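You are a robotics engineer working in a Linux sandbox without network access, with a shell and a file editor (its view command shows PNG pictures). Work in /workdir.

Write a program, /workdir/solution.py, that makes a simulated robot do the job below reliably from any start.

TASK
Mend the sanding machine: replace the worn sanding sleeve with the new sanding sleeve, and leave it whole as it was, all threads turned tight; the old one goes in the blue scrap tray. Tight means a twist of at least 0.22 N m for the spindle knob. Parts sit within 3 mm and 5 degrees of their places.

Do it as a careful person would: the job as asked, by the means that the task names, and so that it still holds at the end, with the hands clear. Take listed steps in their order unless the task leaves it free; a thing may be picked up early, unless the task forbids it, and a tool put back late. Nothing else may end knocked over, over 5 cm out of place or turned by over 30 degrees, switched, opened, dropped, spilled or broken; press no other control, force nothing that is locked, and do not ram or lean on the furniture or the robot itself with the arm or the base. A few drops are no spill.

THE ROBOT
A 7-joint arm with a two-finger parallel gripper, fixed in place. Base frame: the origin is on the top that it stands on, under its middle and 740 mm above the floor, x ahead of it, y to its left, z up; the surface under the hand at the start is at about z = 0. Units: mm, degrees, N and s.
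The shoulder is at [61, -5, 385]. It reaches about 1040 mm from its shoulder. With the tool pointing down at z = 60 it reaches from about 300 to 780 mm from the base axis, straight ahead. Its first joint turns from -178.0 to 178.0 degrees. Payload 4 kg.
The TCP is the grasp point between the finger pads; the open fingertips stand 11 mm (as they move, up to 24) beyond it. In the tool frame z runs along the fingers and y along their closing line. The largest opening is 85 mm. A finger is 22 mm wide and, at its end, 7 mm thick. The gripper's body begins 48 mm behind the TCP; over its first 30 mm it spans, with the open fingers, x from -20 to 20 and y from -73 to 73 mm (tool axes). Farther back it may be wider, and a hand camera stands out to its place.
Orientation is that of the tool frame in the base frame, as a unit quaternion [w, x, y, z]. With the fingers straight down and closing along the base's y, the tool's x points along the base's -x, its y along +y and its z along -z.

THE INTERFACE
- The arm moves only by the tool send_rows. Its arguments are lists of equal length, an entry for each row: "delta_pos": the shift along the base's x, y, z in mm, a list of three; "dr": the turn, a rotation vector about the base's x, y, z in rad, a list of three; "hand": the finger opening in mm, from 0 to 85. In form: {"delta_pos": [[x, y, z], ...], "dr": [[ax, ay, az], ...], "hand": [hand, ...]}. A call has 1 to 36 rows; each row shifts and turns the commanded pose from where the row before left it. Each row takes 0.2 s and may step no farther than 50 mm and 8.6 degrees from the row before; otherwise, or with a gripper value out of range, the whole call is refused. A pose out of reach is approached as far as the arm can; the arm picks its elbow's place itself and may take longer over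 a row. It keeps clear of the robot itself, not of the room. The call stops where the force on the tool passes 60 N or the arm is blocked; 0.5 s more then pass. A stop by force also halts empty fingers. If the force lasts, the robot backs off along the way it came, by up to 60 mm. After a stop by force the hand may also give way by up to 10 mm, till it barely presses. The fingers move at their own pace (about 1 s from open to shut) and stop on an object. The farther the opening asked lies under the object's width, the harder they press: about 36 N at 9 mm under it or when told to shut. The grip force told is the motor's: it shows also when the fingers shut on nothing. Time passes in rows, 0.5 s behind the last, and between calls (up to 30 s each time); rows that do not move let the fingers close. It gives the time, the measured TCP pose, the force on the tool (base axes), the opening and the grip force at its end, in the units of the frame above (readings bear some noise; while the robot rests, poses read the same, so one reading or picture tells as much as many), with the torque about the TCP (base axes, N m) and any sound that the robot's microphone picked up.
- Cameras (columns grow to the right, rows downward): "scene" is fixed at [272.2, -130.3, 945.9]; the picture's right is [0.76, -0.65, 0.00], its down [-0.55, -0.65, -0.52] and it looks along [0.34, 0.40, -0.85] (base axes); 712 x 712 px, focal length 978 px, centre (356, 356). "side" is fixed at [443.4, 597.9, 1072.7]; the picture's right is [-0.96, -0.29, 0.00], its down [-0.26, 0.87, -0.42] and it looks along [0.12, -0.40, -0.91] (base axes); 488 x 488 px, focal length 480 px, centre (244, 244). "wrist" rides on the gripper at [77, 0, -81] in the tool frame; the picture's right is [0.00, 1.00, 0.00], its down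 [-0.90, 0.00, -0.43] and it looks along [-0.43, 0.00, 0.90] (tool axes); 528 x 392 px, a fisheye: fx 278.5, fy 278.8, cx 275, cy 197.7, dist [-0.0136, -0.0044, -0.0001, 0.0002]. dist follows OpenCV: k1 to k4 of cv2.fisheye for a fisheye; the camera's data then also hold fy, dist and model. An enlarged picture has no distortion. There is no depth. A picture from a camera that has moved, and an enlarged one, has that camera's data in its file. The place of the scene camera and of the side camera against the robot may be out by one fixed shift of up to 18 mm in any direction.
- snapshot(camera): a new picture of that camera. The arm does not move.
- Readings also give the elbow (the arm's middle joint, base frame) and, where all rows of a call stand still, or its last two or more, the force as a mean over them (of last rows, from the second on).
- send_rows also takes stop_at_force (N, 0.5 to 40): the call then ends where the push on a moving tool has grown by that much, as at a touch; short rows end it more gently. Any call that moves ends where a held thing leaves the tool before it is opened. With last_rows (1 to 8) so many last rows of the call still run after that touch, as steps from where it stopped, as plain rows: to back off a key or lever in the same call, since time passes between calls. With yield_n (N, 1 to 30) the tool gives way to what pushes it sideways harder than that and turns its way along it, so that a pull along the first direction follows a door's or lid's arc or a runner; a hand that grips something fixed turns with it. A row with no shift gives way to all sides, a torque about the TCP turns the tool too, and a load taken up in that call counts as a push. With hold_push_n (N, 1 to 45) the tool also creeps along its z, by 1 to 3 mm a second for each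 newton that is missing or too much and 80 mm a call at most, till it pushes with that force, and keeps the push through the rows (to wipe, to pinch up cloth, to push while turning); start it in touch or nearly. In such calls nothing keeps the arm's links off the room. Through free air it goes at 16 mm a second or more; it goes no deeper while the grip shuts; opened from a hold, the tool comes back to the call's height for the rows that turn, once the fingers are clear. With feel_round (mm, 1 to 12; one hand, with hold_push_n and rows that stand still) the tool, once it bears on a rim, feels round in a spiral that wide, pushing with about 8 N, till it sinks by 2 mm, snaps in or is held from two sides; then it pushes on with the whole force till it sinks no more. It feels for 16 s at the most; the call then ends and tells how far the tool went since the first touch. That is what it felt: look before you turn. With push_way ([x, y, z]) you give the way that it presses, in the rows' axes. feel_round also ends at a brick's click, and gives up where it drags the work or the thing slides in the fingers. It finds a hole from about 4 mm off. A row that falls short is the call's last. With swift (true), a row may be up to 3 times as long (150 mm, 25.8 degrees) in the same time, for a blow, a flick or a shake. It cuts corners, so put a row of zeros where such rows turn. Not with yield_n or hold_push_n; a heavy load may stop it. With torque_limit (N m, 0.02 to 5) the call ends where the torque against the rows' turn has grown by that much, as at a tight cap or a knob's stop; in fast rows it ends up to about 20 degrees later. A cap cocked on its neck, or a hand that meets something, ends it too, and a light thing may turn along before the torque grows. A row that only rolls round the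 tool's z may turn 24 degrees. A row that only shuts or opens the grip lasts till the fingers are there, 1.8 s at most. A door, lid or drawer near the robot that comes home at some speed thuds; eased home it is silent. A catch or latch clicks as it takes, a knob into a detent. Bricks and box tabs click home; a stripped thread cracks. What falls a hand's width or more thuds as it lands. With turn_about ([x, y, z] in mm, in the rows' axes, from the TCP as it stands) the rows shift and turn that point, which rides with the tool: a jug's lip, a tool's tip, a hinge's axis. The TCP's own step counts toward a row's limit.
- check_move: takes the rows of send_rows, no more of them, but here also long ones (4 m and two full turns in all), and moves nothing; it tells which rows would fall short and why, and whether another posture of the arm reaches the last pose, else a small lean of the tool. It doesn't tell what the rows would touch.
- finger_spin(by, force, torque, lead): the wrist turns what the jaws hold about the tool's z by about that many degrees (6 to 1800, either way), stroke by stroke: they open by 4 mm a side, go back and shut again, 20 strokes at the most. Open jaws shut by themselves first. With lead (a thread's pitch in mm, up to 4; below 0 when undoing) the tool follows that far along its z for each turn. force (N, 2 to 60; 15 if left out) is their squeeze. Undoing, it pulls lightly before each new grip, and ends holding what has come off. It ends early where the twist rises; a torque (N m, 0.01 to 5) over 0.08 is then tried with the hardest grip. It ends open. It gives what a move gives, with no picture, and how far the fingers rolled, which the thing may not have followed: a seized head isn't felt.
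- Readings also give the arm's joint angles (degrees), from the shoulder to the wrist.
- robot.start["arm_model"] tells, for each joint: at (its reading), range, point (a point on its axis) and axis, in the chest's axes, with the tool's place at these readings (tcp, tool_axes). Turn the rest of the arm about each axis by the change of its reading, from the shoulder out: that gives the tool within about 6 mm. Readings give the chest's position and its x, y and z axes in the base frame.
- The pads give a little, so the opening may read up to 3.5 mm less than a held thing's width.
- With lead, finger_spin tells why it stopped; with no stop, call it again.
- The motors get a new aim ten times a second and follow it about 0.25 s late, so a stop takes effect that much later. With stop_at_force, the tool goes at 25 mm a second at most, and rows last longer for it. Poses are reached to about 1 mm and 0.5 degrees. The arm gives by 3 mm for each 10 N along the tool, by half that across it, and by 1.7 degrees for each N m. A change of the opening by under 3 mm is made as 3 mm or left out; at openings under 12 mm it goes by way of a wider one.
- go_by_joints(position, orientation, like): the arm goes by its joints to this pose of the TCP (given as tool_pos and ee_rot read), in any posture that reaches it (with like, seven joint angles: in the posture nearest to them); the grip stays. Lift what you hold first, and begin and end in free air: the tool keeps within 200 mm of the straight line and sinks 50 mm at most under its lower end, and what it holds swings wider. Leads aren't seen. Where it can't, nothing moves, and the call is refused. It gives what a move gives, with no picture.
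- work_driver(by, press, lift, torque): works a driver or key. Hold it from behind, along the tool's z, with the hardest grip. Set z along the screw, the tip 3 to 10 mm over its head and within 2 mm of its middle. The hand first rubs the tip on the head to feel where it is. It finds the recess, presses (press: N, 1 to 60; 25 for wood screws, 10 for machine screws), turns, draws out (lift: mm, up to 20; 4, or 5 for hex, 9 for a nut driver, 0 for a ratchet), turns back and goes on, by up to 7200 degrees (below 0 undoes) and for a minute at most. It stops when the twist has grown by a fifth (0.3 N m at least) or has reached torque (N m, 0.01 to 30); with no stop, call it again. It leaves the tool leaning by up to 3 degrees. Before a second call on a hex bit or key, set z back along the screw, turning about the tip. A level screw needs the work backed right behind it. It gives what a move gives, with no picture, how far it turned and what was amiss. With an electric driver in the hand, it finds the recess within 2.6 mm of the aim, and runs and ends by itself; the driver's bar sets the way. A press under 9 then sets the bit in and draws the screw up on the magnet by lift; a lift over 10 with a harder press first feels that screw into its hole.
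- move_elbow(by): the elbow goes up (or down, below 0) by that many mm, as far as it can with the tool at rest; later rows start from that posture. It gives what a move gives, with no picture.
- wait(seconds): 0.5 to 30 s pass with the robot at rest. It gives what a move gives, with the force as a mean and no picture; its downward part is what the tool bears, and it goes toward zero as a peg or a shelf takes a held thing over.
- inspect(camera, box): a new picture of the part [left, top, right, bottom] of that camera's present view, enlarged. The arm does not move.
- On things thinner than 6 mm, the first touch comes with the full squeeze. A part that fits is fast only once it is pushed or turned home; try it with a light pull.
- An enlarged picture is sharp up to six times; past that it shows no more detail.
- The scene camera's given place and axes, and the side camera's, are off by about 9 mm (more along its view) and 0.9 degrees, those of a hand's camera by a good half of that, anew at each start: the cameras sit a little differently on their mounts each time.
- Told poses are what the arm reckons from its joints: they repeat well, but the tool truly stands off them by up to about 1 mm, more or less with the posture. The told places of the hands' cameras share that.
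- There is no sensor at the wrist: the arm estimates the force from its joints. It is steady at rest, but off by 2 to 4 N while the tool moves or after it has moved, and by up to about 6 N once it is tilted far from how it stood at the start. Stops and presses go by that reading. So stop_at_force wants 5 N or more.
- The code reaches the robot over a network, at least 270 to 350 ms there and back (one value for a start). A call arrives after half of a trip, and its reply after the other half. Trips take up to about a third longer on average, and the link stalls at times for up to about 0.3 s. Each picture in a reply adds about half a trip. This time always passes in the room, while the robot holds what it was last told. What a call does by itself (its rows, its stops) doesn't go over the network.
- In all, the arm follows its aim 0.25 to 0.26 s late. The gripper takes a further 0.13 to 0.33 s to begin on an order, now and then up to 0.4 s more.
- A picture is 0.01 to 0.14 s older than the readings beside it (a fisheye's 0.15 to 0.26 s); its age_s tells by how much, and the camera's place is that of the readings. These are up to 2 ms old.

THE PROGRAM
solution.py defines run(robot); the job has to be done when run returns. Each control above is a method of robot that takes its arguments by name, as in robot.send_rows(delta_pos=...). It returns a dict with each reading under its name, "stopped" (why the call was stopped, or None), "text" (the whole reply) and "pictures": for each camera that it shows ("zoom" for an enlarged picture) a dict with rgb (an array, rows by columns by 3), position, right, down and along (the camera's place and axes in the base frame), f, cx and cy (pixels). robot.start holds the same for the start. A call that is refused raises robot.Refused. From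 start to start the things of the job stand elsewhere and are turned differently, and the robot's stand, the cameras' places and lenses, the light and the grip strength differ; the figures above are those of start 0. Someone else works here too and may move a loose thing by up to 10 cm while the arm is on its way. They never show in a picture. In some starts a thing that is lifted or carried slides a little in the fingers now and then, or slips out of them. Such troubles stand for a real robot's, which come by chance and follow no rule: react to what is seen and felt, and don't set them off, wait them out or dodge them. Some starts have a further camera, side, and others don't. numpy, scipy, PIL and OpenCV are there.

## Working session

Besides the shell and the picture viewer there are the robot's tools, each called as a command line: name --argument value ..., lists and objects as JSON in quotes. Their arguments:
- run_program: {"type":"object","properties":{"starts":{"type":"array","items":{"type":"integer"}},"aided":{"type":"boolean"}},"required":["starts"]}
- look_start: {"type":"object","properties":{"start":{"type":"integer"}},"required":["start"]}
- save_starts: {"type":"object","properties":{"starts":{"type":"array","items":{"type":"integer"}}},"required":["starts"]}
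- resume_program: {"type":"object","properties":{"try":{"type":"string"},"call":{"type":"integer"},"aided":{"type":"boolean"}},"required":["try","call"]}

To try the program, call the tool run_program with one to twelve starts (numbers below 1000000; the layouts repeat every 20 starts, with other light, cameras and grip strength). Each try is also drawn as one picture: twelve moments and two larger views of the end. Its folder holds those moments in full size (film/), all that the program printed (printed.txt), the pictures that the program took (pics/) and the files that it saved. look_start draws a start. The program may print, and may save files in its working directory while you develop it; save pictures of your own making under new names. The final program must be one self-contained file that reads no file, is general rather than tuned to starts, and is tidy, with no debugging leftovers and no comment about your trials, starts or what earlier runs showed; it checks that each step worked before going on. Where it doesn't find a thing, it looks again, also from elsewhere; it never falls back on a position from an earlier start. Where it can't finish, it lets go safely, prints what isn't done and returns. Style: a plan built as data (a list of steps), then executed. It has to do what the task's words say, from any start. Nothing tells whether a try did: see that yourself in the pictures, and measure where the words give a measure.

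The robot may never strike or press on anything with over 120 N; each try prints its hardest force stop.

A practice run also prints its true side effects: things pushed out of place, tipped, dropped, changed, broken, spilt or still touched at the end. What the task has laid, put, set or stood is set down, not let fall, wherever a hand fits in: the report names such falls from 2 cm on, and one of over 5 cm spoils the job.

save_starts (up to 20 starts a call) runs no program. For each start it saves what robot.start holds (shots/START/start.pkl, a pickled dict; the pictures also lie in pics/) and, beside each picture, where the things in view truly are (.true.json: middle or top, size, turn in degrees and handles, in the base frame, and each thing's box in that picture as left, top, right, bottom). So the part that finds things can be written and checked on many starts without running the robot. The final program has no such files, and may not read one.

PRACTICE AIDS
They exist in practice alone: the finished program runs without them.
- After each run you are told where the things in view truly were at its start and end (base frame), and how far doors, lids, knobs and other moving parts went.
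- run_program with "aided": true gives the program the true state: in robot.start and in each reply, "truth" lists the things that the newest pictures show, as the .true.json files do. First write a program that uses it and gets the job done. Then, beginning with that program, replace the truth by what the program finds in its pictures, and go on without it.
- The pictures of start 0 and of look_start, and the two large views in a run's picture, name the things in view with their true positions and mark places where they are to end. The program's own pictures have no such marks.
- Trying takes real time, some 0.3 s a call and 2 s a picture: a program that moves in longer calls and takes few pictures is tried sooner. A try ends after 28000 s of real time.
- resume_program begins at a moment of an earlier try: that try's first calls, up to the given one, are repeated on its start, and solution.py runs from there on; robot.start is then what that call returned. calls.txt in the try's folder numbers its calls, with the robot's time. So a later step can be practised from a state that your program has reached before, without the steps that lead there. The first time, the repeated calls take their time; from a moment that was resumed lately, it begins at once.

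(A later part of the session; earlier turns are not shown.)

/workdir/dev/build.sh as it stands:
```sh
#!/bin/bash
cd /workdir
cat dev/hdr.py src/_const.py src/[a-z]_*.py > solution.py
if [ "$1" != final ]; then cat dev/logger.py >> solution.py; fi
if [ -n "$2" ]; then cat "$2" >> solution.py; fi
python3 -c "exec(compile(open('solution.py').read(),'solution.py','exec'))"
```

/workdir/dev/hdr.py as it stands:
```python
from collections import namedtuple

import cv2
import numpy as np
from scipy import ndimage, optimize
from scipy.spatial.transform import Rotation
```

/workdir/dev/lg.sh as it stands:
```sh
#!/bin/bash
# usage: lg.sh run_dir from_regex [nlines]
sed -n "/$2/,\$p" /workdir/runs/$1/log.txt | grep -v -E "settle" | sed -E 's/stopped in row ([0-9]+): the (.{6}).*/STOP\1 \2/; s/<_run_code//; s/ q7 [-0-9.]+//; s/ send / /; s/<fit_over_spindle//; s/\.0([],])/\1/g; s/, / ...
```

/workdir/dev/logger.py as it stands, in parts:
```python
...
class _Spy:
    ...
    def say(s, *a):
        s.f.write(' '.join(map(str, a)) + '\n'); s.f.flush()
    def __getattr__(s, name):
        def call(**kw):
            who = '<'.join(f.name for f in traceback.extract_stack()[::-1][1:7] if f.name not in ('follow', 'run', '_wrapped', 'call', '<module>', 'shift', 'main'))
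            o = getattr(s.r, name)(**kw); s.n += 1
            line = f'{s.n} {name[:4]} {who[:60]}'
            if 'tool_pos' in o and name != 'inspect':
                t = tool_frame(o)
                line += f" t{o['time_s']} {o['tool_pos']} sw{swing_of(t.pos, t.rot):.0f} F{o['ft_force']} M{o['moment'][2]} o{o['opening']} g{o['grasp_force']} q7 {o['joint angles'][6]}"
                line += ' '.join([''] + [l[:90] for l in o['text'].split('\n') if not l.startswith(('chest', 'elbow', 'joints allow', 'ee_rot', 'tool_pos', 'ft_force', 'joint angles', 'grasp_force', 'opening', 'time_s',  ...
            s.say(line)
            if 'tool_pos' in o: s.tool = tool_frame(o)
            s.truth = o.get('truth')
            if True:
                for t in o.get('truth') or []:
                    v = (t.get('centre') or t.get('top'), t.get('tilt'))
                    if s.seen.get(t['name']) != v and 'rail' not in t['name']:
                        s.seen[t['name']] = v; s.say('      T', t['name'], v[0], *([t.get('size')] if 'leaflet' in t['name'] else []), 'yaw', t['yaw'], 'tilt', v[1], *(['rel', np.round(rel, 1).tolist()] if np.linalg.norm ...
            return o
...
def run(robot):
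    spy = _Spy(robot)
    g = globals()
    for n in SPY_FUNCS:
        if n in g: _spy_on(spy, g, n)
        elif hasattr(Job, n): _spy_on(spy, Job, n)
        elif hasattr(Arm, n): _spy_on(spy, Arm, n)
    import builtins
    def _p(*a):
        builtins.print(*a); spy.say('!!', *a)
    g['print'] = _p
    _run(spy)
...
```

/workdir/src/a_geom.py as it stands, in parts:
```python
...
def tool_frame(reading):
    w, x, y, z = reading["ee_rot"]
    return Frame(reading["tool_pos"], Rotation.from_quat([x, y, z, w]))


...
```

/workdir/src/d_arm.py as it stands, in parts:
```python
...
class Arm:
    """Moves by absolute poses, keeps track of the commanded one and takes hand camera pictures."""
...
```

run_program --starts '[60,61,62,63,64,65,66,67,68,69,70,71]' --aided true

```text
start 60: the program ran to its end; ended at 363 s after 175 calls; force stops 0; side effects: bobbin washer is still touched; picture: runs/021_start60/film.png
truly, at the start (base frame, mm): new sanding sleeve middle [332.0, 182.0, 38.0], turned 134.0 degrees; clamping washer middle [594.0, 127.0, 170.0], turned -135.0 degrees; spindle knob middle [594.0, 127.0, 187.0], turned -135.0 degrees; worn sanding sleeve middle [594.0, 127.0, 124.0], turned -135.0 degrees; bobbin scrap top [778.0, 324.0, 4.0], turned -150.0 degrees
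truly, at the end (base frame, mm): rubber drum middle [595.0, 127.0, 125.0], turned -133.0 degrees; new sanding sleeve middle [594.0, 128.0, 124.0], turned 117.0 degrees; clamping washer middle [597.0, 129.0, 210.0], turned -80.0 degrees; spindle knob middle [612.0, 52.0, 95.0], turned -138.0 degrees; worn sanding sleeve middle [780.0, 326.0, 42.0], turned -124.0 degrees; bobbin scrap top [778.0, 324.0, 4.0], turned -150.0 degrees; sanding machine leaflet middle [905.0, 130.0, 133.0], turned -138.0 degrees; blue scrap tray middle [778.0, 324.0, 18.0], turned -150.0 degrees; walnut cross rail middle [364.0, -60.0, 9.0], turned -45.0 degrees; long maple rail middle [325.0, -120.0, 9.0], turned -45.0 degrees
fit the clamping washer: the clamping washer does not go onto the spindle
fit the clamping washer: the clamping washer does not go onto the spindle
Not done: fit the clamping washer; start the knob on its thread; tighten the knob; check the machine

start 61: the program ran to its end; ended at 377 s after 141 calls; force stops 0; side effects: none; picture: runs/021_start61/film.png
truly, at the start (base frame, mm): new sanding sleeve middle [338.0, 188.0, 38.0], turned -87.0 degrees; clamping washer middle [330.0, 360.0, 170.0], turned -90.0 degrees; spindle knob middle [330.0, 360.0, 187.0], turned -90.0 degrees; worn sanding sleeve middle [330.0, 360.0, 124.0], turned -90.0 degrees; bobbin scrap top [297.0, 626.0, 4.0], turned -85.0 degrees
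truly, at the end (base frame, mm): new sanding sleeve middle [329.0, 360.0, 124.0], turned -121.0 degrees; clamping washer middle [329.0, 360.0, 170.0], turned -43.0 degrees; spindle knob middle [330.0, 360.0, 187.0], turned 101.0 degrees; worn sanding sleeve middle [297.0, 628.0, 42.0], turned -73.0 degrees; bobbin scrap top [297.0, 627.0, 4.0], turned -85.0 degrees; sanding machine leaflet middle [539.0, 582.0, 133.0], turned -80.0 degrees; walnut cross rail middle [300.0, 65.0, 9.0], turned 0.0 degrees; blue scrap tray middle [297.0, 627.0, 18.0], turned -85.0 degrees
Done.

start 62: the program ran to its end; ended at 301 s after 134 calls; force stops 0; side effects: bobbin sleeve is still touched; picture: runs/021_start62/film.png
truly, at the start (base frame, mm): new sanding sleeve middle [18.0, -318.0, 38.0], turned 153.0 degrees; clamping washer middle [92.0, -559.0, 170.0], turned 135.0 degrees; spindle knob middle [92.0, -559.0, 187.0], turned 135.0 degrees; worn sanding sleeve middle [92.0, -559.0, 124.0], turned 135.0 degrees; bobbin scrap top [279.0, -713.0, 4.0], turned 141.0 degrees
truly, at the end (base frame, mm): rubber drum middle [93.0, -559.0, 125.0], turned 139.0 degrees; new sanding sleeve middle [89.0, -559.0, 244.0], turned 162.0 degrees; clamping washer middle [168.0, -544.0, 90.0], turned -135.0 degrees; spindle knob middle [13.0, -571.0, 95.0], turned 129.0 degrees; worn sanding sleeve middle [277.0, -713.0, 42.0], turned 145.0 degrees; bobbin scrap top [279.0, -713.0, 4.0], turned 141.0 degrees; sanding machine leaflet middle [107.0, -861.0, 133.0], turned 142.0 degrees; blue scrap tray middle [279.0, -713.0, 18.0], turned 141.0 degrees; walnut cross rail middle [-95.0, -329.0, 9.0], turned -135.0 degrees; long maple rail middle [-155.0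, -290.0, 9.0], turned -135.0 degrees
fit the new sleeve: the new sleeve does not go onto the spindle
fit the new sleeve: the new sleeve does not go onto the spindle
Not done: fit the new sleeve; fit the clamping washer; start the knob on its thread; tighten the knob; check the machine

start 63: the program ran to its end; ended at 393 s after 150 calls; force stops 0; side effects: none; picture: runs/021_start63/film.png
truly, at the start (base frame, mm): new sanding sleeve middle [342.0, 372.0, 38.0], turned -155.0 degrees; clamping washer middle [330.0, 560.0, 170.0], turned -90.0 degrees; spindle knob middle [330.0, 560.0, 187.0], turned -90.0 degrees; worn sanding sleeve middle [330.0, 560.0, 124.0], turned -90.0 degrees; bobbin scrap top [185.0, 749.0, 4.0], turned -87.0 degrees
truly, at the end (base frame, mm): new sanding sleeve middle [330.0, 561.0, 124.0], turned -146.0 degrees; clamping washer middle [330.0, 561.0, 170.0], turned -40.0 degrees; spindle knob middle [330.0, 560.0, 187.0], turned 115.0 degrees; worn sanding sleeve middle [184.0, 754.0, 42.0], turned -73.0 degrees; bobbin scrap top [185.0, 750.0, 4.0], turned -87.0 degrees; sanding machine leaflet middle [544.0, 702.0, 133.0], turned -88.0 degrees; blue scrap tray middle [185.0, 750.0, 18.0], turned -87.0 degrees; walnut cross rail middle [300.0, 265.0, 9.0], turned 0.0 degrees
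Done.

start 64: the program ran to its end; ended at 452 s after 175 calls; force stops 0; side effects: none; picture: runs/021_start64/film.png
truly, at the start (base frame, mm): new sanding sleeve middle [278.0, -377.0, 38.0], turned -96.0 degrees; clamping washer middle [234.0, -629.0, 170.0], turned 135.0 degrees; spindle knob middle [234.0, -629.0, 187.0], turned 135.0 degrees; worn sanding sleeve middle [234.0, -629.0, 124.0], turned 135.0 degrees; bobbin scrap top [430.0, -742.0, 4.0], turned 129.0 degrees
truly, at the end (base frame, mm): new sanding sleeve middle [234.0, -629.0, 124.0], turned -113.0 degrees; clamping washer middle [234.0, -630.0, 170.0], turned -178.0 degrees; spindle knob middle [234.0, -629.0, 187.0], turned -77.0 degrees; worn sanding sleeve middle [433.0, -744.0, 42.0], turned 145.0 degrees; bobbin scrap top [431.0, -742.0, 4.0], turned 129.0 degrees; sanding machine leaflet middle [177.0, -880.0, 133.0], turned 133.0 degrees; blue scrap tray middle [431.0, -742.0, 18.0], turned 129.0 degrees; walnut cross rail middle [46.0, -399.0, 9.0], turned -135.0 degrees
Done.

start 65: the program ran to its end; ended at 402 s after 147 calls; force stops 0; side effects: none; picture: runs/021_start65/film.png
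truly, at the start (base frame, mm): new sanding sleeve middle [389.0, 19.0, 38.0], turned 103.0 degrees; clamping washer middle [594.0, 127.0, 170.0], turned -135.0 degrees; spindle knob middle [594.0, 127.0, 187.0], turned -135.0 degrees; worn sanding sleeve middle [594.0, 127.0, 124.0], turned -135.0 degrees; bobbin scrap top [684.0, 332.0, 4.0], turned -116.0 degrees
truly, at the end (base frame, mm): new sanding sleeve middle [594.0, 126.0, 124.0], turned 114.0 degrees; clamping washer middle [594.0, 127.0, 170.0], turned -54.0 degrees; spindle knob middle [594.0, 127.0, 187.0], turned 70.0 degrees; worn sanding sleeve middle [686.0, 332.0, 42.0], turned -121.0 degrees; bobbin scrap top [685.0, 332.0, 4.0], turned -116.0 degrees; blue scrap tray middle [685.0, 332.0, 18.0], turned -116.0 degrees; sanding machine leaflet middle [901.0, 105.0, 133.0], turned -131.0 degrees; walnut cross rail middle [364.0, -60.0, 9.0], turned -45.0 degrees
Done.

start 66: the program ran to its end; ended at 317 s after 143 calls; force stops 0; side effects: bobbin sleeve is still touched; picture: runs/021_start66/film.png
truly, at the start (base frame, mm): new sanding sleeve middle [581.0, 10.0, 38.0], turned 0.0 degrees; clamping washer middle [665.0, 198.0, 170.0], turned -135.0 degrees; spindle knob middle [665.0, 198.0, 187.0], turned -135.0 degrees; worn sanding sleeve middle [665.0, 198.0, 124.0], turned -135.0 degrees; bobbin scrap top [732.0, 447.0, 4.0], turned -147.0 degrees
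truly, at the end (base frame, mm): rubber drum middle [664.0, 198.0, 125.0], turned -139.0 degrees; new sanding sleeve middle [665.0, 200.0, 242.0], turned 19.0 degrees; clamping washer middle [645.0, 275.0, 90.0], turned -44.0 degrees; spindle knob middle [689.0, 126.0, 95.0], turned 167.0 degrees; worn sanding sleeve middle [733.0, 453.0, 42.0], turned -120.0 degrees; bobbin scrap top [732.0, 448.0, 4.0], turned -147.0 degrees; sanding machine leaflet middle [960.0, 213.0, 133.0], turned -123.0 degrees; blue scrap tray middle [732.0, 448.0, 18.0], turned -147.0 degrees; walnut cross rail middle [435.0, 11.0, 9.0], turned -45.0 degrees; long maple rail middle [396.0, -50.0, 9.0], turned -45.0 degrees
fit the new sleeve: the new sleeve does not go onto the spindle
fit the new sleeve: the new sleeve does not go onto the spindle
Not done: fit the new sleeve; fit the clamping washer; start the knob on its thread; tighten the knob; check the machine

start 67: the program ran to its end; ended at 389 s after 164 calls; force stops 0; side effects: none; picture: runs/021_start67/film.png
truly, at the start (base frame, mm): new sanding sleeve middle [306.0, 141.0, 38.0], turned 150.0 degrees; clamping washer middle [488.0, 92.0, 170.0], turned -135.0 degrees; spindle knob middle [488.0, 92.0, 187.0], turned -135.0 degrees; worn sanding sleeve middle [488.0, 92.0, 124.0], turned -135.0 degrees; bobbin scrap top [632.0, 283.0, 4.0], turned -131.0 degrees
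truly, at the end (base frame, mm): new sanding sleeve middle [489.0, 92.0, 124.0], turned 179.0 degrees; clamping washer middle [488.0, 92.0, 170.0], turned -83.0 degrees; spindle knob middle [488.0, 92.0, 187.0], turned 50.0 degrees; worn sanding sleeve middle [631.0, 285.0, 42.0], turned -122.0 degrees; bobbin scrap top [632.0, 283.0, 4.0], turned -131.0 degrees; blue scrap tray middle [632.0, 283.0, 18.0], turned -131.0 degrees; sanding machine leaflet middle [795.0, 112.0, 133.0], turned -134.0 degrees; walnut cross rail middle [258.0, -96.0, 9.0], turned -45.0 degrees
Done.

start 68: the program ran to its end; ended at 398 s after 150 calls; force stops 0; side effects: none; picture: runs/021_start68/film.png
truly, at the start (base frame, mm): new sanding sleeve middle [103.0, -237.0, 38.0], turned -179.0 degrees; clamping washer middle [57.0, -523.0, 170.0], turned 135.0 degrees; spindle knob middle [57.0, -523.0, 187.0], turned 135.0 degrees; worn sanding sleeve middle [57.0, -523.0, 124.0], turned 135.0 degrees; bobbin scrap top [275.0, -615.0, 4.0], turned 114.0 degrees
truly, at the end (base frame, mm): new sanding sleeve middle [57.0, -524.0, 124.0], turned 171.0 degrees; clamping washer middle [56.0, -523.0, 170.0], turned 167.0 degrees; spindle knob middle [57.0, -523.0, 187.0], turned -30.0 degrees; worn sanding sleeve middle [277.0, -614.0, 42.0], turned 153.0 degrees; bobbin scrap top [275.0, -616.0, 4.0], turned 114.0 degrees; sanding machine leaflet middle [39.0, -784.0, 133.0], turned 139.0 degrees; blue scrap tray middle [275.0, -616.0, 18.0], turned 114.0 degrees; walnut cross rail middle [-131.0, -294.0, 9.0], turned -135.0 degrees
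Done.

start 69: the program ran to its end; ended at 298 s after 121 calls; force stops 0; side effects: bobbin drum is still touched; bobbin sleeve is still touched; picture: runs/021_start69/film.png
truly, at the start (base frame, mm): new sanding sleeve middle [495.0, 232.0, 38.0], turned 52.0 degrees; clamping washer middle [629.0, 163.0, 170.0], turned -135.0 degrees; spindle knob middle [629.0, 163.0, 187.0], turned -135.0 degrees; worn sanding sleeve middle [629.0, 163.0, 124.0], turned -135.0 degrees; bobbin scrap top [811.0, 347.0, 4.0], turned -135.0 degrees
truly, at the end (base frame, mm): rubber drum middle [629.0, 163.0, 125.0], turned -121.0 degrees; new sanding sleeve middle [630.0, 163.0, 123.0], turned -60.0 degrees; clamping washer middle [559.0, 156.0, 90.0], turned -48.0 degrees; spindle knob middle [650.0, 87.0, 95.0], turned -135.0 degrees; worn sanding sleeve middle [815.0, 348.0, 42.0], turned -126.0 degrees; bobbin scrap top [811.0, 347.0, 4.0], turned -135.0 degrees; sanding machine leaflet middle [920.0, 145.0, 133.0], turned -128.0 degrees; blue scrap tray middle [811.0, 347.0, 18.0], turned -135.0 degrees; walnut cross rail middle [400.0, -25.0, 9.0], turned -45.0 degrees; long maple rail middle [361.0, -85.0, 9.0], turned -45.0 degrees
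fit the clamping washer: the arm did not get to its pose (out of reach)
fit the clamping washer: the arm did not get to its pose (out of reach)
Not done: fit the clamping washer; start the knob on its thread; tighten the knob; check the machine

start 70: the program ran to its end; ended at 449 s after 191 calls; force stops 0; side effects: none; picture: runs/021_start70/film.png
truly, at the start (base frame, mm): new sanding sleeve middle [243.0, -151.0, 38.0], turned 33.0 degrees; clamping washer middle [410.0, -280.0, 170.0], turned -180.0 degrees; spindle knob middle [410.0, -280.0, 187.0], turned -180.0 degrees; worn sanding sleeve middle [410.0, -280.0, 124.0], turned 180.0 degrees; bobbin scrap top [636.0, -234.0, 4.0], turned 176.0 degrees
truly, at the end (base frame, mm): new sanding sleeve middle [410.0, -280.0, 124.0], turned 28.0 degrees; clamping washer middle [410.0, -280.0, 170.0], turned -135.0 degrees; spindle knob middle [410.0, -280.0, 187.0], turned -42.0 degrees; worn sanding sleeve middle [635.0, -231.0, 42.0], turned -166.0 degrees; bobbin scrap top [636.0, -234.0, 4.0], turned 176.0 degrees; sanding machine leaflet middle [591.0, -497.0, 133.0], turned -178.0 degrees; blue scrap tray middle [636.0, -234.0, 18.0], turned 176.0 degrees; walnut cross rail middle [115.0, -250.0, 9.0], turned -90.0 degrees
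Done.

start 71: the program ran to its end; ended at 270 s after 128 calls; force stops 0; side effects: none; picture: runs/021_start71/film.png
truly, at the start (base frame, mm): new sanding sleeve middle [381.0, -60.0, 38.0], turned 38.0 degrees; clamping washer middle [488.0, 92.0, 170.0], turned -135.0 degrees; spindle knob middle [488.0, 92.0, 187.0], turned -135.0 degrees; worn sanding sleeve middle [488.0, 92.0, 124.0], turned -135.0 degrees; bobbin scrap top [602.0, 283.0, 4.0], turned -126.0 degrees
truly, at the end (base frame, mm): rubber drum middle [488.0, 92.0, 125.0], turned -135.0 degrees; new sanding sleeve middle [488.0, 92.0, 124.0], turned 40.0 degrees; clamping washer middle [469.0, 172.0, 90.0], turned -49.0 degrees; spindle knob middle [502.0, 16.0, 95.0], turned -140.0 degrees; worn sanding sleeve middle [603.0, 284.0, 42.0], turned -121.0 degrees; bobbin scrap top [602.0, 283.0, 4.0], turned -126.0 degrees; sanding machine leaflet middle [744.0, 70.0, 133.0], turned -127.0 degrees; blue scrap tray middle [602.0, 283.0, 18.0], turned -126.0 degrees; walnut cross rail middle [258.0, -96.0, 9.0], turned -45.0 degrees
fit the clamping washer: the part slipped out of the fingers
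fit the clamping washer: the clamping washer could not be picked up
Not done: fit the clamping washer; start the knob on its thread; tighten the knob; check the machine
```

```bash
cd /workdir && python3 dev/ev.py runs/021_* | cut -c1-190; dev/lg.sh 021_start60 "pick_up<fit_washer" 46 | cut -c1-140
```

```text
<string>:1: SyntaxWarning: list indices must be integers or slices, not tuple; perhaps you missed a comma?
Traceback (most recent call last):
  File "/workdir/dev/ev.py", line 12, in <module>
    n=m.group(1); p=np.array(eval(m.group(2))); rel=np.array(eval(m.group(5))) if m.group(5) else None; tilt=m.group(4)
                             ~~~~^^^^^^^^^^^^
  File "<string>", line 1, in <module>
TypeError: list indices must be integers or slices, not tuple
```

```bash
cd /workdir && dev/lg.sh 021_start62 "close_on<pick_up" 30 | cut -c1-140; echo; dev/lg.sh 021_start66 "close_on<pick_up" 26 | cut -c1-140
```

```text
75 grip<close_on<pick_up<fit_new_sleeve t214.2 [15.8,-317.1,65] sw-3 F[-1.1,-0.1,-0.1] M0.23 o42.5 g21.6
      T new sanding sleeve [16,-318,38] yaw 153.0 tilt 0 rel [5.5,-0.2,26.5]
76 move<rise_to<travel<line_up t216.2 [15.4,-316.4,278] sw-3 F[-0.3,0.6,-1.2] M-0.12 o42.5 g21.4
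      T new sanding sleeve [15,-318,251] yaw 153.0 tilt 0 rel [6.2,0.4,26.3]
77 move<travel<line_up t218.3 [90.1,-555.8,277.3] sw-0 F[-1.2,-3.2,0.2] M0.01 o42.5 g21.3
      T new sanding sleeve [90,-557,250] yaw 162.0 tilt 0 rel [5.7,0.2,26.7]
78 move<travel<line_up t219.4 [89.6,-555.8,269.5] sw-0 F[-0.2,-0.9,-1.3] M0.18 o42.5 g21.7
      T new sanding sleeve [89,-557,243] yaw 162.0 tilt 0 rel [5.5,0.7,25.9]
79 insp look<measure_hold<line_up
    = fit_held [[[11.99,0.19,63.85],[-0.17,-0,-0.98],None],0.81]
    = measure_hold True hand [[11.99,0.19,63.85],[-0.17,-0,-0.98],None]
80 insp look<line_up<fit_new_sleeve
    = line_up [[92.5,-559.36,84],-80.58]
81 move<centre_at<fit_new_sleeve t222.9 [89,-556.1,235.6] sw-0 F[-0.6,-1.1,-0.4] M0.23 o42.5 g21.9
      T new sanding sleeve [89,-558,209] yaw 162.0 tilt 0 rel [6.3,0.3,25.9]
82 feel<lower_to<fit_new_sleeve t224.9 [89.6,-556.6,228.8] sw-0 F[0.3,-1.8,1] M0.2 o42.5 g21.3 STOP5 force 
      T new sanding sleeve [89,-558,202] yaw 162.0 tilt 0 rel [5.7,0.8,26.2]
83 feel<lower_to<fit_new_sleeve t226.4 [89.7,-556.8,228] sw0 F[1,-3.9,-0.8] M0.25 o42.5 g21.8 STOP3 force 
      T rubber drum [92,-559,125] yaw 134.0 tilt 0
      T new sanding sleeve [90,-558,201] yaw 162.0 tilt 1 rel [5.7,-0,26.4]
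84 feel<lower_to<fit_new_sleeve t229.6 [91,-556.9,193.4] sw-0 F[3.2,-0.3,0.9] M0.38 o42.1 g16.1 STOP11 force 
      T rubber drum [92,-558,125] yaw 135.0 tilt 0
      T new sanding sleeve [91,-558,167] yaw 162.0 tilt 1 rel [5.4,0.3,25.9]
    = lower_to 42.45
85 move<fit_new_sleeve t232.2 [89.1,-556.3,270.9] sw0 F[-1.8,-1.8,-0.8] M0.08 o42.5 g16.1
      T rubber drum [93,-559,125] yaw 140.0 tilt 0
      T new sanding sleeve [89,-558,244] yaw 162.0 tilt 0 rel [6.3,0.3,26.2]
86 move<travel<line_up t233.3 [90.1,-555.7,270.4] sw0 F[-1.4,-1.3,-0.9] M0.12 o42.5 g16.2
      T new sanding sleeve [90,-557,244] yaw 162.0 tilt 0 rel [5.8,0.2,25.8]
87 insp look<measure_hold<line_up

79 grip<close_on<pick_up<fit_new_sleeve t219.7 [583.1,11.9,65.2] sw-1 F[1,0.5,-2.1] M0.24 o42.8 g17.9
      T new sanding sleeve [581,12,38] yaw 0.0 tilt 0 rel [-2.1,-0,27.2]
80 move<rise_to<travel<line_up t222.2 [582.7,12,276.9] sw-1 F[-0.6,-1.2,-1.5] M0.11 o42.8 g17.9
      T new sanding sleeve [581,12,250] yaw 0.0 tilt 0 rel [-1.7,0.1,26.9]
81 move<travel<line_up t224.1 [669.6,200.6,275.8] sw-0 F[0.5,-1.4,-0.1] M0.17 o42.8 g17.9
      T new sanding sleeve [668,200,249] yaw 16.0 tilt 1 rel [-1.6,-0.1,26.8]
82 move<travel<line_up t225.2 [669.4,200.5,269.2] sw-0 F[1.1,0,-0.4] M0.25 o42.8 g18.4
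      T new sanding sleeve [668,200,242] yaw 17.0 tilt 1 rel [-1.5,0.1,27.2]
83 insp look<measure_hold<line_up
    = fit_held [[[-2.3,0.21,64.81],[-0,-0.01,-1],None],0.81]
    = measure_hold True hand [[-2.3,0.21,64.81],[-0,-0.01,-1],None]
84 insp look<line_up<fit_new_sleeve
    = line_up [[664.99,197.92,84],16.57]
85 move<centre_at<fit_new_sleeve t229.3 [668.8,201.3,235.5] sw-0 F[0,-0.5,-2] M0.12 o42.8 g17.6
      T new sanding sleeve [667,200,209] yaw 17.0 tilt 1 rel [-2.1,0.7,26.5]
86 feel<lower_to<fit_new_sleeve t231.2 [669.9,202,227.6] sw-0 F[0.4,0.2,-0.6] M0.09 o42.8 g18.4 STOP5 force 
      T new sanding sleeve [667,201,201] yaw 17.0 tilt 4 rel [-3.1,0.1,26.6]
87 feel<lower_to<fit_new_sleeve t232.7 [669.6,200.9,224.5] sw-0 F[1.3,-1.8,-1] M0.13 o42.8 g17.8 STOP4 force 
      T new sanding sleeve [667,200,198] yaw 17.0 tilt 5 rel [-2.8,0.1,26.5]
88 feel<lower_to<fit_new_sleeve t234.8 [669.4,200.7,212.8] sw-0 F[0.4,-1.1,1.2] M0.29 o42.8 g17.8 STOP6 force 
      T rubber drum [664,198,125] yaw -135.0 tilt 0
      T new sanding sleeve [667,200,186] yaw 17.0 tilt 5 rel [-2.5,-0.1,26.8]
    = lower_to 61.99
89 move<fit_new_sleeve t237.5 [669.5,201.4,268.8] sw-0 F[1.3,-0.9,-1.3] M0.22 o42.8 g17.9
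      T rubber drum [665,198,125] yaw -140.0 tilt 0
      T new sanding sleeve [667,200,242] yaw 17.0 tilt 5 rel [-2.7,0.6,26.8]
```

```bash
cd /workdir && sed -i "s/m=re.match(r'\\\\s+T (.+?) (\\\\\[.\*?\\\\\]) yaw/m=None if 'leaflet' in l else re.match(r'\\\\s+T (.+?) (\\\\[.*?\\\\]) yaw/" dev/ev.py; grep -n "leaflet" dev/ev.py | cut -c1-80; dev/lg.sh 021_start62 "calibrate" 200 | grep -v -E "^      T|regrip|insp|= calib" | cut -c1-105 | sed -n '4,8p;14,68p'
```

```text
10:        m=None if 'leaflet' in l else re.match(r'\s+T (.+?) (\[.*?\]) yaw (\S
    = find_tray [[279.81,-715.64,0],140.63]
    = spot [[19.74,-317.84,0],[0,0,1],None]
13 move<travel<grasp_fitted_knob<unscrew_knob t29.0 [91.8,-559.4,235.9] sw-144 F[-1.4,-2.5,0.8] M0.25 o54
14 feel<grasp_fitted_knob<unscrew_knob t31.4 [91.8,-559.4,203.6] sw-144 F[-0.8,-1.5,2.5] M0.16 o54.4 g0.0
16 grip<close_on<unscrew_knob t33.9 [92.4,-558.8,204] sw-144 F[0.9,0.9,2.7] M0.13 o35.3 g25.5
27 unscrew_knob t103.9 [92.3,-558.7,211.1] sw151 F[3.5,0.6,-8.1] M0.13 o35.6 g26.7
29 unscrew_knob t116.9 [92.5,-559,212.1] sw150 F[2.5,0.9,-9.2] M0.04 o35.6 g25.8
31 unscrew_knob t129.9 [91.8,-559.4,218] sw150 F[-1.4,-0.7,0] M0.07 o35.6 g25.8
32 move<unscrew_knob t131.4 [92.2,-559.5,240.3] sw150 F[0,-1.3,0.4] M0.14 o35.6 g25.5
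33 move<rise_to<travel<park<park_knob t132.5 [92,-559,245.3] sw150 F[-0.5,-2.1,-0.9] M0.05 o35.6 g26.2
34 move<travel<park<park_knob t139.1 [12.7,-570.7,245.6] sw-82 F[0.1,-1.3,-0.3] M0.22 o35.6 g25.5
35 move<travel<park<park_knob t140.8 [13.7,-570.6,125.8] sw-82 F[-2,0,0.4] M-0.07 o35.6 g25.5
36 feel<lower_to<park<park_knob t143.9 [13.5,-571.5,113.7] sw-82 F[-1.9,-2.7,1.2] M0.28 o35.6 g25.9 STOP1
    = lower_to 0.07
37 grip<let_go<park<park_knob t145.6 [13.5,-571.5,113.7] sw-82 F[-2,-3.1,0.7] M0.28 o54.4 g0.1
38 move<let_go<park<park_knob t146.6 [13.8,-570.4,158.4] sw-82 F[1.4,-0.4,-0.6] M0.05 o54.4 g0.0
    = spot [[13.61,-571.32,84],[0,0,1],9.5]
40 move<rise_to<travel<remove_washer t148.6 [13.6,-570.4,233] sw-82 F[-0.4,-0.2,0.2] M0.09 o54.4 g0.0
41 move<travel<remove_washer t151.6 [90.7,-558.2,235.8] sw0 F[-1.4,0.2,-0.6] M0.04 o46.4 g0.0
    = find_washer [[92.59,-558.53,164],0.89]
    = spot [[92.59,-558.53,164],[0,0,1],None]
43 feel<remove_washer t154.9 [90.3,-556.8,192] sw-0 F[-2.2,-0.2,0] M0.2 o46.4 g0.0
44 grip<close_on<remove_washer t156.8 [91.5,-557.1,192.6] sw-0 F[1.3,-0.6,1.2] M0.11 o24.8 g25.5
45 move<remove_washer t158.6 [90.4,-556.9,231.3] sw-0 F[1.1,-2.1,0.1] M-0.04 o24.8 g25.8
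46 move<rise_to<travel<park<remove_washer t159.7 [91,-556.5,241.1] sw-0 F[-1.2,-1,0.3] M0.11 o24.8 g25.5
47 move<travel<park<remove_washer t162.8 [166.3,-544.6,241.5] sw82 F[-0.7,-1.1,0.1] M-0.2 o24.8 g25.7
48 move<travel<park<remove_washer t164.4 [167.1,-544.9,122.5] sw82 F[-2.6,-2.4,-0.3] M0.02 o24.8 g25.6
49 feel<lower_to<park<remove_washer t166.9 [167.3,-545.3,112.8] sw82 F[-1.5,-1.2,1.2] M0.08 o24.8 g26.0 S
    = lower_to 0.2
50 grip<let_go<park<remove_washer t168.6 [166.1,-545.1,112.6] sw82 F[-2.2,-1.1,1.5] M0.14 o46.1 g0.1
51 move<let_go<park<remove_washer t169.8 [166.6,-544.3,157.7] sw82 F[-1.9,0.1,1.2] M0.15 o46.1 g0.1
    = find_washer [[169.79,-543.64,84],0.81]
    = spot [[169.79,-543.64,84],[0,0,1],None]
53 move<rise_to<travel<pull_worn_sleeve t172.5 [165.8,-544.3,231.5] sw82 F[0.1,-0.7,0.1] M0.1 o46.1 g0.1
54 move<travel<pull_worn_sleeve t176.2 [91,-556.7,232.4] sw-0 F[-1.4,-0.7,0.3] M0.25 o64.1 g0.0
55 move<travel<pull_worn_sleeve t177.3 [90.8,-557,229.1] sw0 F[-1.9,-0.6,2.7] M0.47 o64.1 g0.0
56 move<pull_worn_sleeve t178.5 [91,-557.5,191.2] sw0 F[-0.5,-1.7,1.5] M0.26 o64.1 g0.1
57 feel<pull_worn_sleeve t181.9 [90.5,-557.7,150.6] sw0 F[-1.6,-1,0.3] M0.25 o64.1 g0.1
58 grip<close_on<pull_worn_sleeve t184.1 [90.9,-557,150.8] sw0 F[0.9,-0.2,1.4] M0.33 o42.1 g15.8
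59 move<pull_worn_sleeve t187.7 [90,-557.8,275.3] sw0 F[-0.6,-0.9,1.8] M0.19 o42.1 g15.5
    = best_attitude [-68.65,25.08]
60 move<scrap_worn_sleeve t189.3 [211.4,-657.5,274.6] sw3 F[0.9,0.1,1.7] M0.05 o42.1 g15.9
61 move<scrap_worn_sleeve t190.8 [275.9,-711.6,178] sw-0 F[1.6,-1.1,2.2] M0.07 o42.1 g15.6
62 snap look<scrap_worn_sleeve
    = find_tray [[280.2,-716.02,0],140.84]
63 move<scrap_worn_sleeve t193.2 [276.3,-711.5,82.3] sw-0 F[-0.2,0.4,1.9] M0.09 o42.1 g15.5
64 feel<lower_to<scrap_worn_sleeve t196.3 [276.4,-712.6,68.7] sw-0 F[-1.8,0.6,2.6] M0.23 o42.1 g15.8 STOP
    = lower_to -0.1
65 grip<let_go<scrap_worn_sleeve t198.0 [276,-711.4,68.7] sw-0 F[-0.8,-0.6,3] M0.24 o64.4 g0.1
66 move<let_go<scrap_worn_sleeve t199.4 [276.3,-711.1,138.7] sw-0 F[1.5,-1,2.3] M0.15 o64.4 g0.1
67 snap look<scrap_worn_sleeve
68 move<scrap_worn_sleeve t202.3 [211.5,-657.7,233.9] sw3 F[-1.7,0,0.7] M0.13 o64.4 g0.1
    = best_attitude [np.int64(270),-10]
69 move<travel<pick_up<fit_new_sleeve t205.0 [17.4,-315.3,232.5] sw-3 F[-1.9,-0.9,-0.4] M0.19 o64.4 g0.0
70 move<travel<pick_up<fit_new_sleeve t207.2 [16.6,-315.9,131.4] sw-3 F[-1.5,0.7,-1.3] M0.01 o64.4 g0.0
    = spot [[18.64,-318.9,0],[0,0,1],None]
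72 move<pick_up<fit_new_sleeve t208.8 [16.2,-316.3,105.1] sw-3 F[-1.2,-1.6,0.1] M0.0 o64.4 g0.1
73 feel<pick_up<fit_new_sleeve t211.5 [15.9,-317.1,64.7] sw-3 F[-1,-0.3,-0.6] M0.24 o64.4 g0.2
    = spot [[18.29,-318.29,0],[0,0,1],None]
75 grip<close_on<pick_up<fit_new_sleeve t214.2 [15.8,-317.1,65] sw-3 F[-1.1,-0.1,-0.1] M0.23 o42.5 g21.6
```

```bash
cd /workdir && sed -n '34,38p' runs/021_start62/calls.txt | cut -c1-300; dev/lg.sh 021_start60 "close_on<pick_up<fit_washer" 22 | cut -c1-140; dev/lg.sh 021_start69 "centre_at<fit_new" 22 | cut -c1-150;  dev/lg.sh 021_start71 "close_on<pick_up<fit_washer" 30 | cut -c1-150
```

```text
34 139.1 s send_rows
35 140.8 s send_rows
36 143.9 s send_rows
37 145.6 s send_rows
38 146.6 s send_rows
```

```bash
cd /workdir && dev/lg.sh 021_start60 "close_on<pick_up<fit_over" 300 | grep -A22 -m1 "o2[45]" | cut -c1-140; dev/lg.sh 021_start69 "centre_at" 22 | cut -c1-150;  grep -n -B8 -A14 "left the tool" runs/021_start71/log.txt | sed -E 's/ q7 [-0-9.]+//' | cut -c1-170
```

```text
81 move<centre_at<fit_new_sleeve t227.3 [630.3,162.3,234.1] sw0 F[0.3,2.1,-0.4] M0.05 o42.0 g15.3
      T new sanding sleeve [632,163,207] yaw -64.0 tilt 0 rel [1.7,-0.3,27.1]
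82 feel<lower_to<fit_new_sleeve t229.3 [630.4,162.6,226] sw0 F[0.2,0.5,-1] M0.01 o42.0 g15.4 STOP6 force 
      T rubber drum [629,162,125] yaw -135.0 tilt 1
      T new sanding sleeve [631,163,200] yaw -64.0 tilt 4 rel [0.7,-0.2,26]
83 feel<lower_to<fit_new_sleeve t232.2 [630.1,162.7,200.1] sw-0 F[-0.4,-0.5,-1.8] M0.14 o42.0 g15.1 STOP9 force 
      T rubber drum [629,162,125] yaw -134.0 tilt 0
      T new sanding sleeve [631,163,174] yaw -64.0 tilt 3 rel [0.8,-0.1,26.1]
84 feel<lower_to<fit_new_sleeve t234.0 [630.1,162.9,192.8] sw-0 F[0.3,-0.7,-2] M0.05 o42.0 g15.2 STOP5 force 
      T rubber drum [629,162,125] yaw -134.0 tilt 1
      T new sanding sleeve [631,163,166] yaw -64.0 tilt 3 rel [0.8,0.1,26.8]
    = lower_to 42.18
85 move<fit_new_sleeve t236.5 [629.6,163,270.3] sw0 F[0.5,0.7,-1] M0.03 o42.0 g14.7
      T rubber drum [629,162,125] yaw -133.0 tilt 0
      T new sanding sleeve [630,163,244] yaw -64.0 tilt 3 rel [0.3,0.1,26.3]
86 move<travel<line_up t237.6 [629.8,162.6,269.8] sw0 F[0.4,0.7,-1] M0.03 o42.0 g15.0
      T new sanding sleeve [631,163,243] yaw -64.0 tilt 3 rel [1.2,-0.1,26.8]
87 insp look<measure_hold<line_up
    = fit_held [[[-1.92,-0.3,65.8],[0.05,-0,-1],None],0.73]
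    = measure_hold True hand [[-1.92,-0.3,65.8],[0.05,-0,-1],None]
88 insp look<line_up<fit_new_sleeve
    = line_up [[628.81,162.24,84],14.46]
154-    = spot [[473.21, 168.12, 84.0], [0.0, 0.0, 1.0], None]
155-89 send move<pick_up<fit_over_spindle<fit_washer t219.6 [473.3, 169.9, 126.5] sw30 F[-0.6, -0.6, -1.7] M0.11 o46.4 g0.1
156-90 send feel<pick_up<fit_over_spindle<fit_washer t221.0 [474.0, 170.3, 113.4] sw30 F[-0.2, 0.6, 0.5] M0.11 o46.4 g0.0
157-91 insp look<look_at<pick_up<fit_over_spindle<fit_washer
158-    = find_washer [[473.81, 167.72, 84.0], 0.88]
159-    = spot [[473.81, 167.72, 84.0], [0.0, 0.0, 1.0], None]
160-92 send grip<close_on<pick_up<fit_over_spindle<fit_washer t223.0 [474.2, 170.0, 113.8] sw30 F[-0.7, 0.4, 0.7] M0.11 o26.0 g30.0
161-      T clamping washer [474.0, 169.0, 90.0] yaw -45.0 tilt 0 rel [-0.9, 0.5, 23.8]
162:93 send move<rise_to<travel<line_up t224.4 [473.8, 169.7, 243.5] sw30 F[-0.6, -0.6, -1.9] M-0.01 o9.2 g0.1 stopped in row 3: the held thing left the tool; the command
163-      T clamping washer [469.0, 172.0, 90.0] yaw -49.0 tilt 0
164-!! fit the clamping washer: the part slipped out of the fingers
165-94 send grip<_run_code t226.5 [474.1, 169.8, 243.3] sw30 F[-0.6, -0.8, -1.2] M0.04 o85.2 g0.3
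166-95 send move<travel<overview t228.7 [446.9, 161.5, 330.3] sw-1 F[0.3, -2.2, -0.1] M0.08 o85.2 g0.0
167-96 snap look<overview<_run_code
168-97 send move<travel<overview<search<pick_up t230.3 [458.1, 86.8, 329.5] sw-0 F[0.5, -0.2, 0.3] M0.05 o85.2 g0.0
169-98 snap look<overview<search<pick_up<fit_over_spindle<fit_washer
170-    = find_washer [[487.14, 91.46, 84.0], 0.88]
171-    = spot [[487.14, 91.46, 84.0], [0.0, 0.0, 1.0], None]
172-    = best_attitude [np.int64(10), 0]
173-99 send move<travel<pick_up<fit_over_spindle<fit_washer t233.1 [487.9, 93.2, 233.3] sw-1 F[-0.4, -2.9, -0.9] M0.18 o46.4 g0.1
174-100 send move<travel<pick_up<fit_over_spindle<fit_washer t234.3 [487.9, 92.7, 151.2] sw-1 F[0.2, -1.1, -0.3] M0.05 o46.4 g0.1
175-101 insp look<look_at<pick_up<fit_over_spindle<fit_washer
176-    = find_washer [[490.94, 91.46, 84.0], 0.17]
```

```bash
cd /workdir && grep -h -o "stopped in row.*" runs/021_*/log.txt | sed -E 's/[0-9]+(\.[0-9]+)?/N/g' | sort | uniq -c; sed -i 's/\[l\[:90\] for l/[l[:200] for l/' dev/logger.py; grep -l "commanded" -r runs/*/printed.txt | head -3; grep -h -o "stopped in row.\{100,300\}" -r runs/*/printed.txt | sed -E 's/[0-9]+(\.[0-9]+)?/N/g' | sort | uniq -c | head
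```

```text
     41 stopped in row N: the force on the tool changed by as much as was asked; the commanded po
    114 stopped in row N: the force on the tool changed by as much as was asked; the commanded pos
      1 stopped in row N: the held thing left the tool; the commanded pose is now the measured one
      2 stopped in row N: the torque grew by the amount asked; the commanded pose is now the meas
      9 stopped in row N: the torque grew by the amount asked; the commanded pose is now the measu
runs/005_start9/printed.txt
runs/006_start9/printed.txt
runs/018_start51/printed.txt
      6 stopped in row N: the force on the tool changed by as much as was asked; the commanded pose now lies on the row's line, as far along as the tool got
      1 stopped in row N: the force on the tool passed its limit at N N (the readings are from after the stop); the commanded pose is now the measured one)
```

```bash
cd /workdir && python3 - <<'E'
p='dev/logger.py'; s=open(p).read()
s=s.replace('''    import builtins
''','''    _f = Arm.follow
    def _wrapped(self, *a, **k):
        try: return _f(self, *a, **k)
        finally:
            t = tool_frame(self.reading)
            spy.say('      d', np.round(t.pos - self.aim.pos, 1).tolist(), np.round((t.rot * self.aim.rot.inv()).as_rotvec(degrees=True), 1).tolist())
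    Arm.follow = _wrapped
    import builtins
''')
open(p,'w').write(s)
E
dev/build.sh
```

```text
(no output)
```

run_program --starts '[62,66]' --aided true

```text
start 62: the program ran to its end; ended at 436 s after 180 calls; force stops 0; side effects: none; picture: runs/022_start62/film.png
truly, at the start (base frame, mm): new sanding sleeve middle [18.0, -318.0, 38.0], turned 153.0 degrees; clamping washer middle [92.0, -559.0, 170.0], turned 135.0 degrees; spindle knob middle [92.0, -559.0, 187.0], turned 135.0 degrees; worn sanding sleeve middle [92.0, -559.0, 124.0], turned 135.0 degrees; bobbin scrap top [279.0, -713.0, 4.0], turned 141.0 degrees
truly, at the end (base frame, mm): new sanding sleeve middle [91.0, -559.0, 124.0], turned 143.0 degrees; clamping washer middle [92.0, -559.0, 170.0], turned -176.0 degrees; spindle knob middle [92.0, -559.0, 187.0], turned -19.0 degrees; worn sanding sleeve middle [278.0, -714.0, 42.0], turned 146.0 degrees; bobbin scrap top [279.0, -713.0, 4.0], turned 141.0 degrees; sanding machine leaflet middle [107.0, -861.0, 133.0], turned 142.0 degrees; blue scrap tray middle [279.0, -713.0, 18.0], turned 141.0 degrees; walnut cross rail middle [-95.0, -329.0, 9.0], turned -135.0 degrees
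Done.

start 66: the program ran to its end; ended at 363 s after 186 calls; force stops 0; side effects: bobbin knob is still touched; picture: runs/022_start66/film.png
truly, at the start (base frame, mm): new sanding sleeve middle [581.0, 10.0, 38.0], turned 0.0 degrees; clamping washer middle [665.0, 198.0, 170.0], turned -135.0 degrees; spindle knob middle [665.0, 198.0, 187.0], turned -135.0 degrees; worn sanding sleeve middle [665.0, 198.0, 124.0], turned -135.0 degrees; bobbin scrap top [732.0, 447.0, 4.0], turned -147.0 degrees
truly, at the end (base frame, mm): new sanding sleeve middle [665.0, 198.0, 124.0], turned 16.0 degrees; clamping washer middle [665.0, 198.0, 170.0], turned -85.0 degrees; spindle knob middle [665.0, 198.0, 220.0], turned 46.0 degrees; worn sanding sleeve middle [732.0, 451.0, 42.0], turned -120.0 degrees; bobbin scrap top [732.0, 448.0, 4.0], turned -147.0 degrees; sanding machine leaflet middle [960.0, 213.0, 133.0], turned -123.0 degrees; blue scrap tray middle [732.0, 448.0, 18.0], turned -147.0 degrees; walnut cross rail middle [435.0, 11.0, 9.0], turned -45.0 degrees; long maple rail middle [396.0, -50.0, 9.0], turned -45.0 degrees
start the knob on its thread: the knob does not catch the thread
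start the knob on its thread: the knob does not catch the thread
Not done: start the knob on its thread; tighten the knob; check the machine
```

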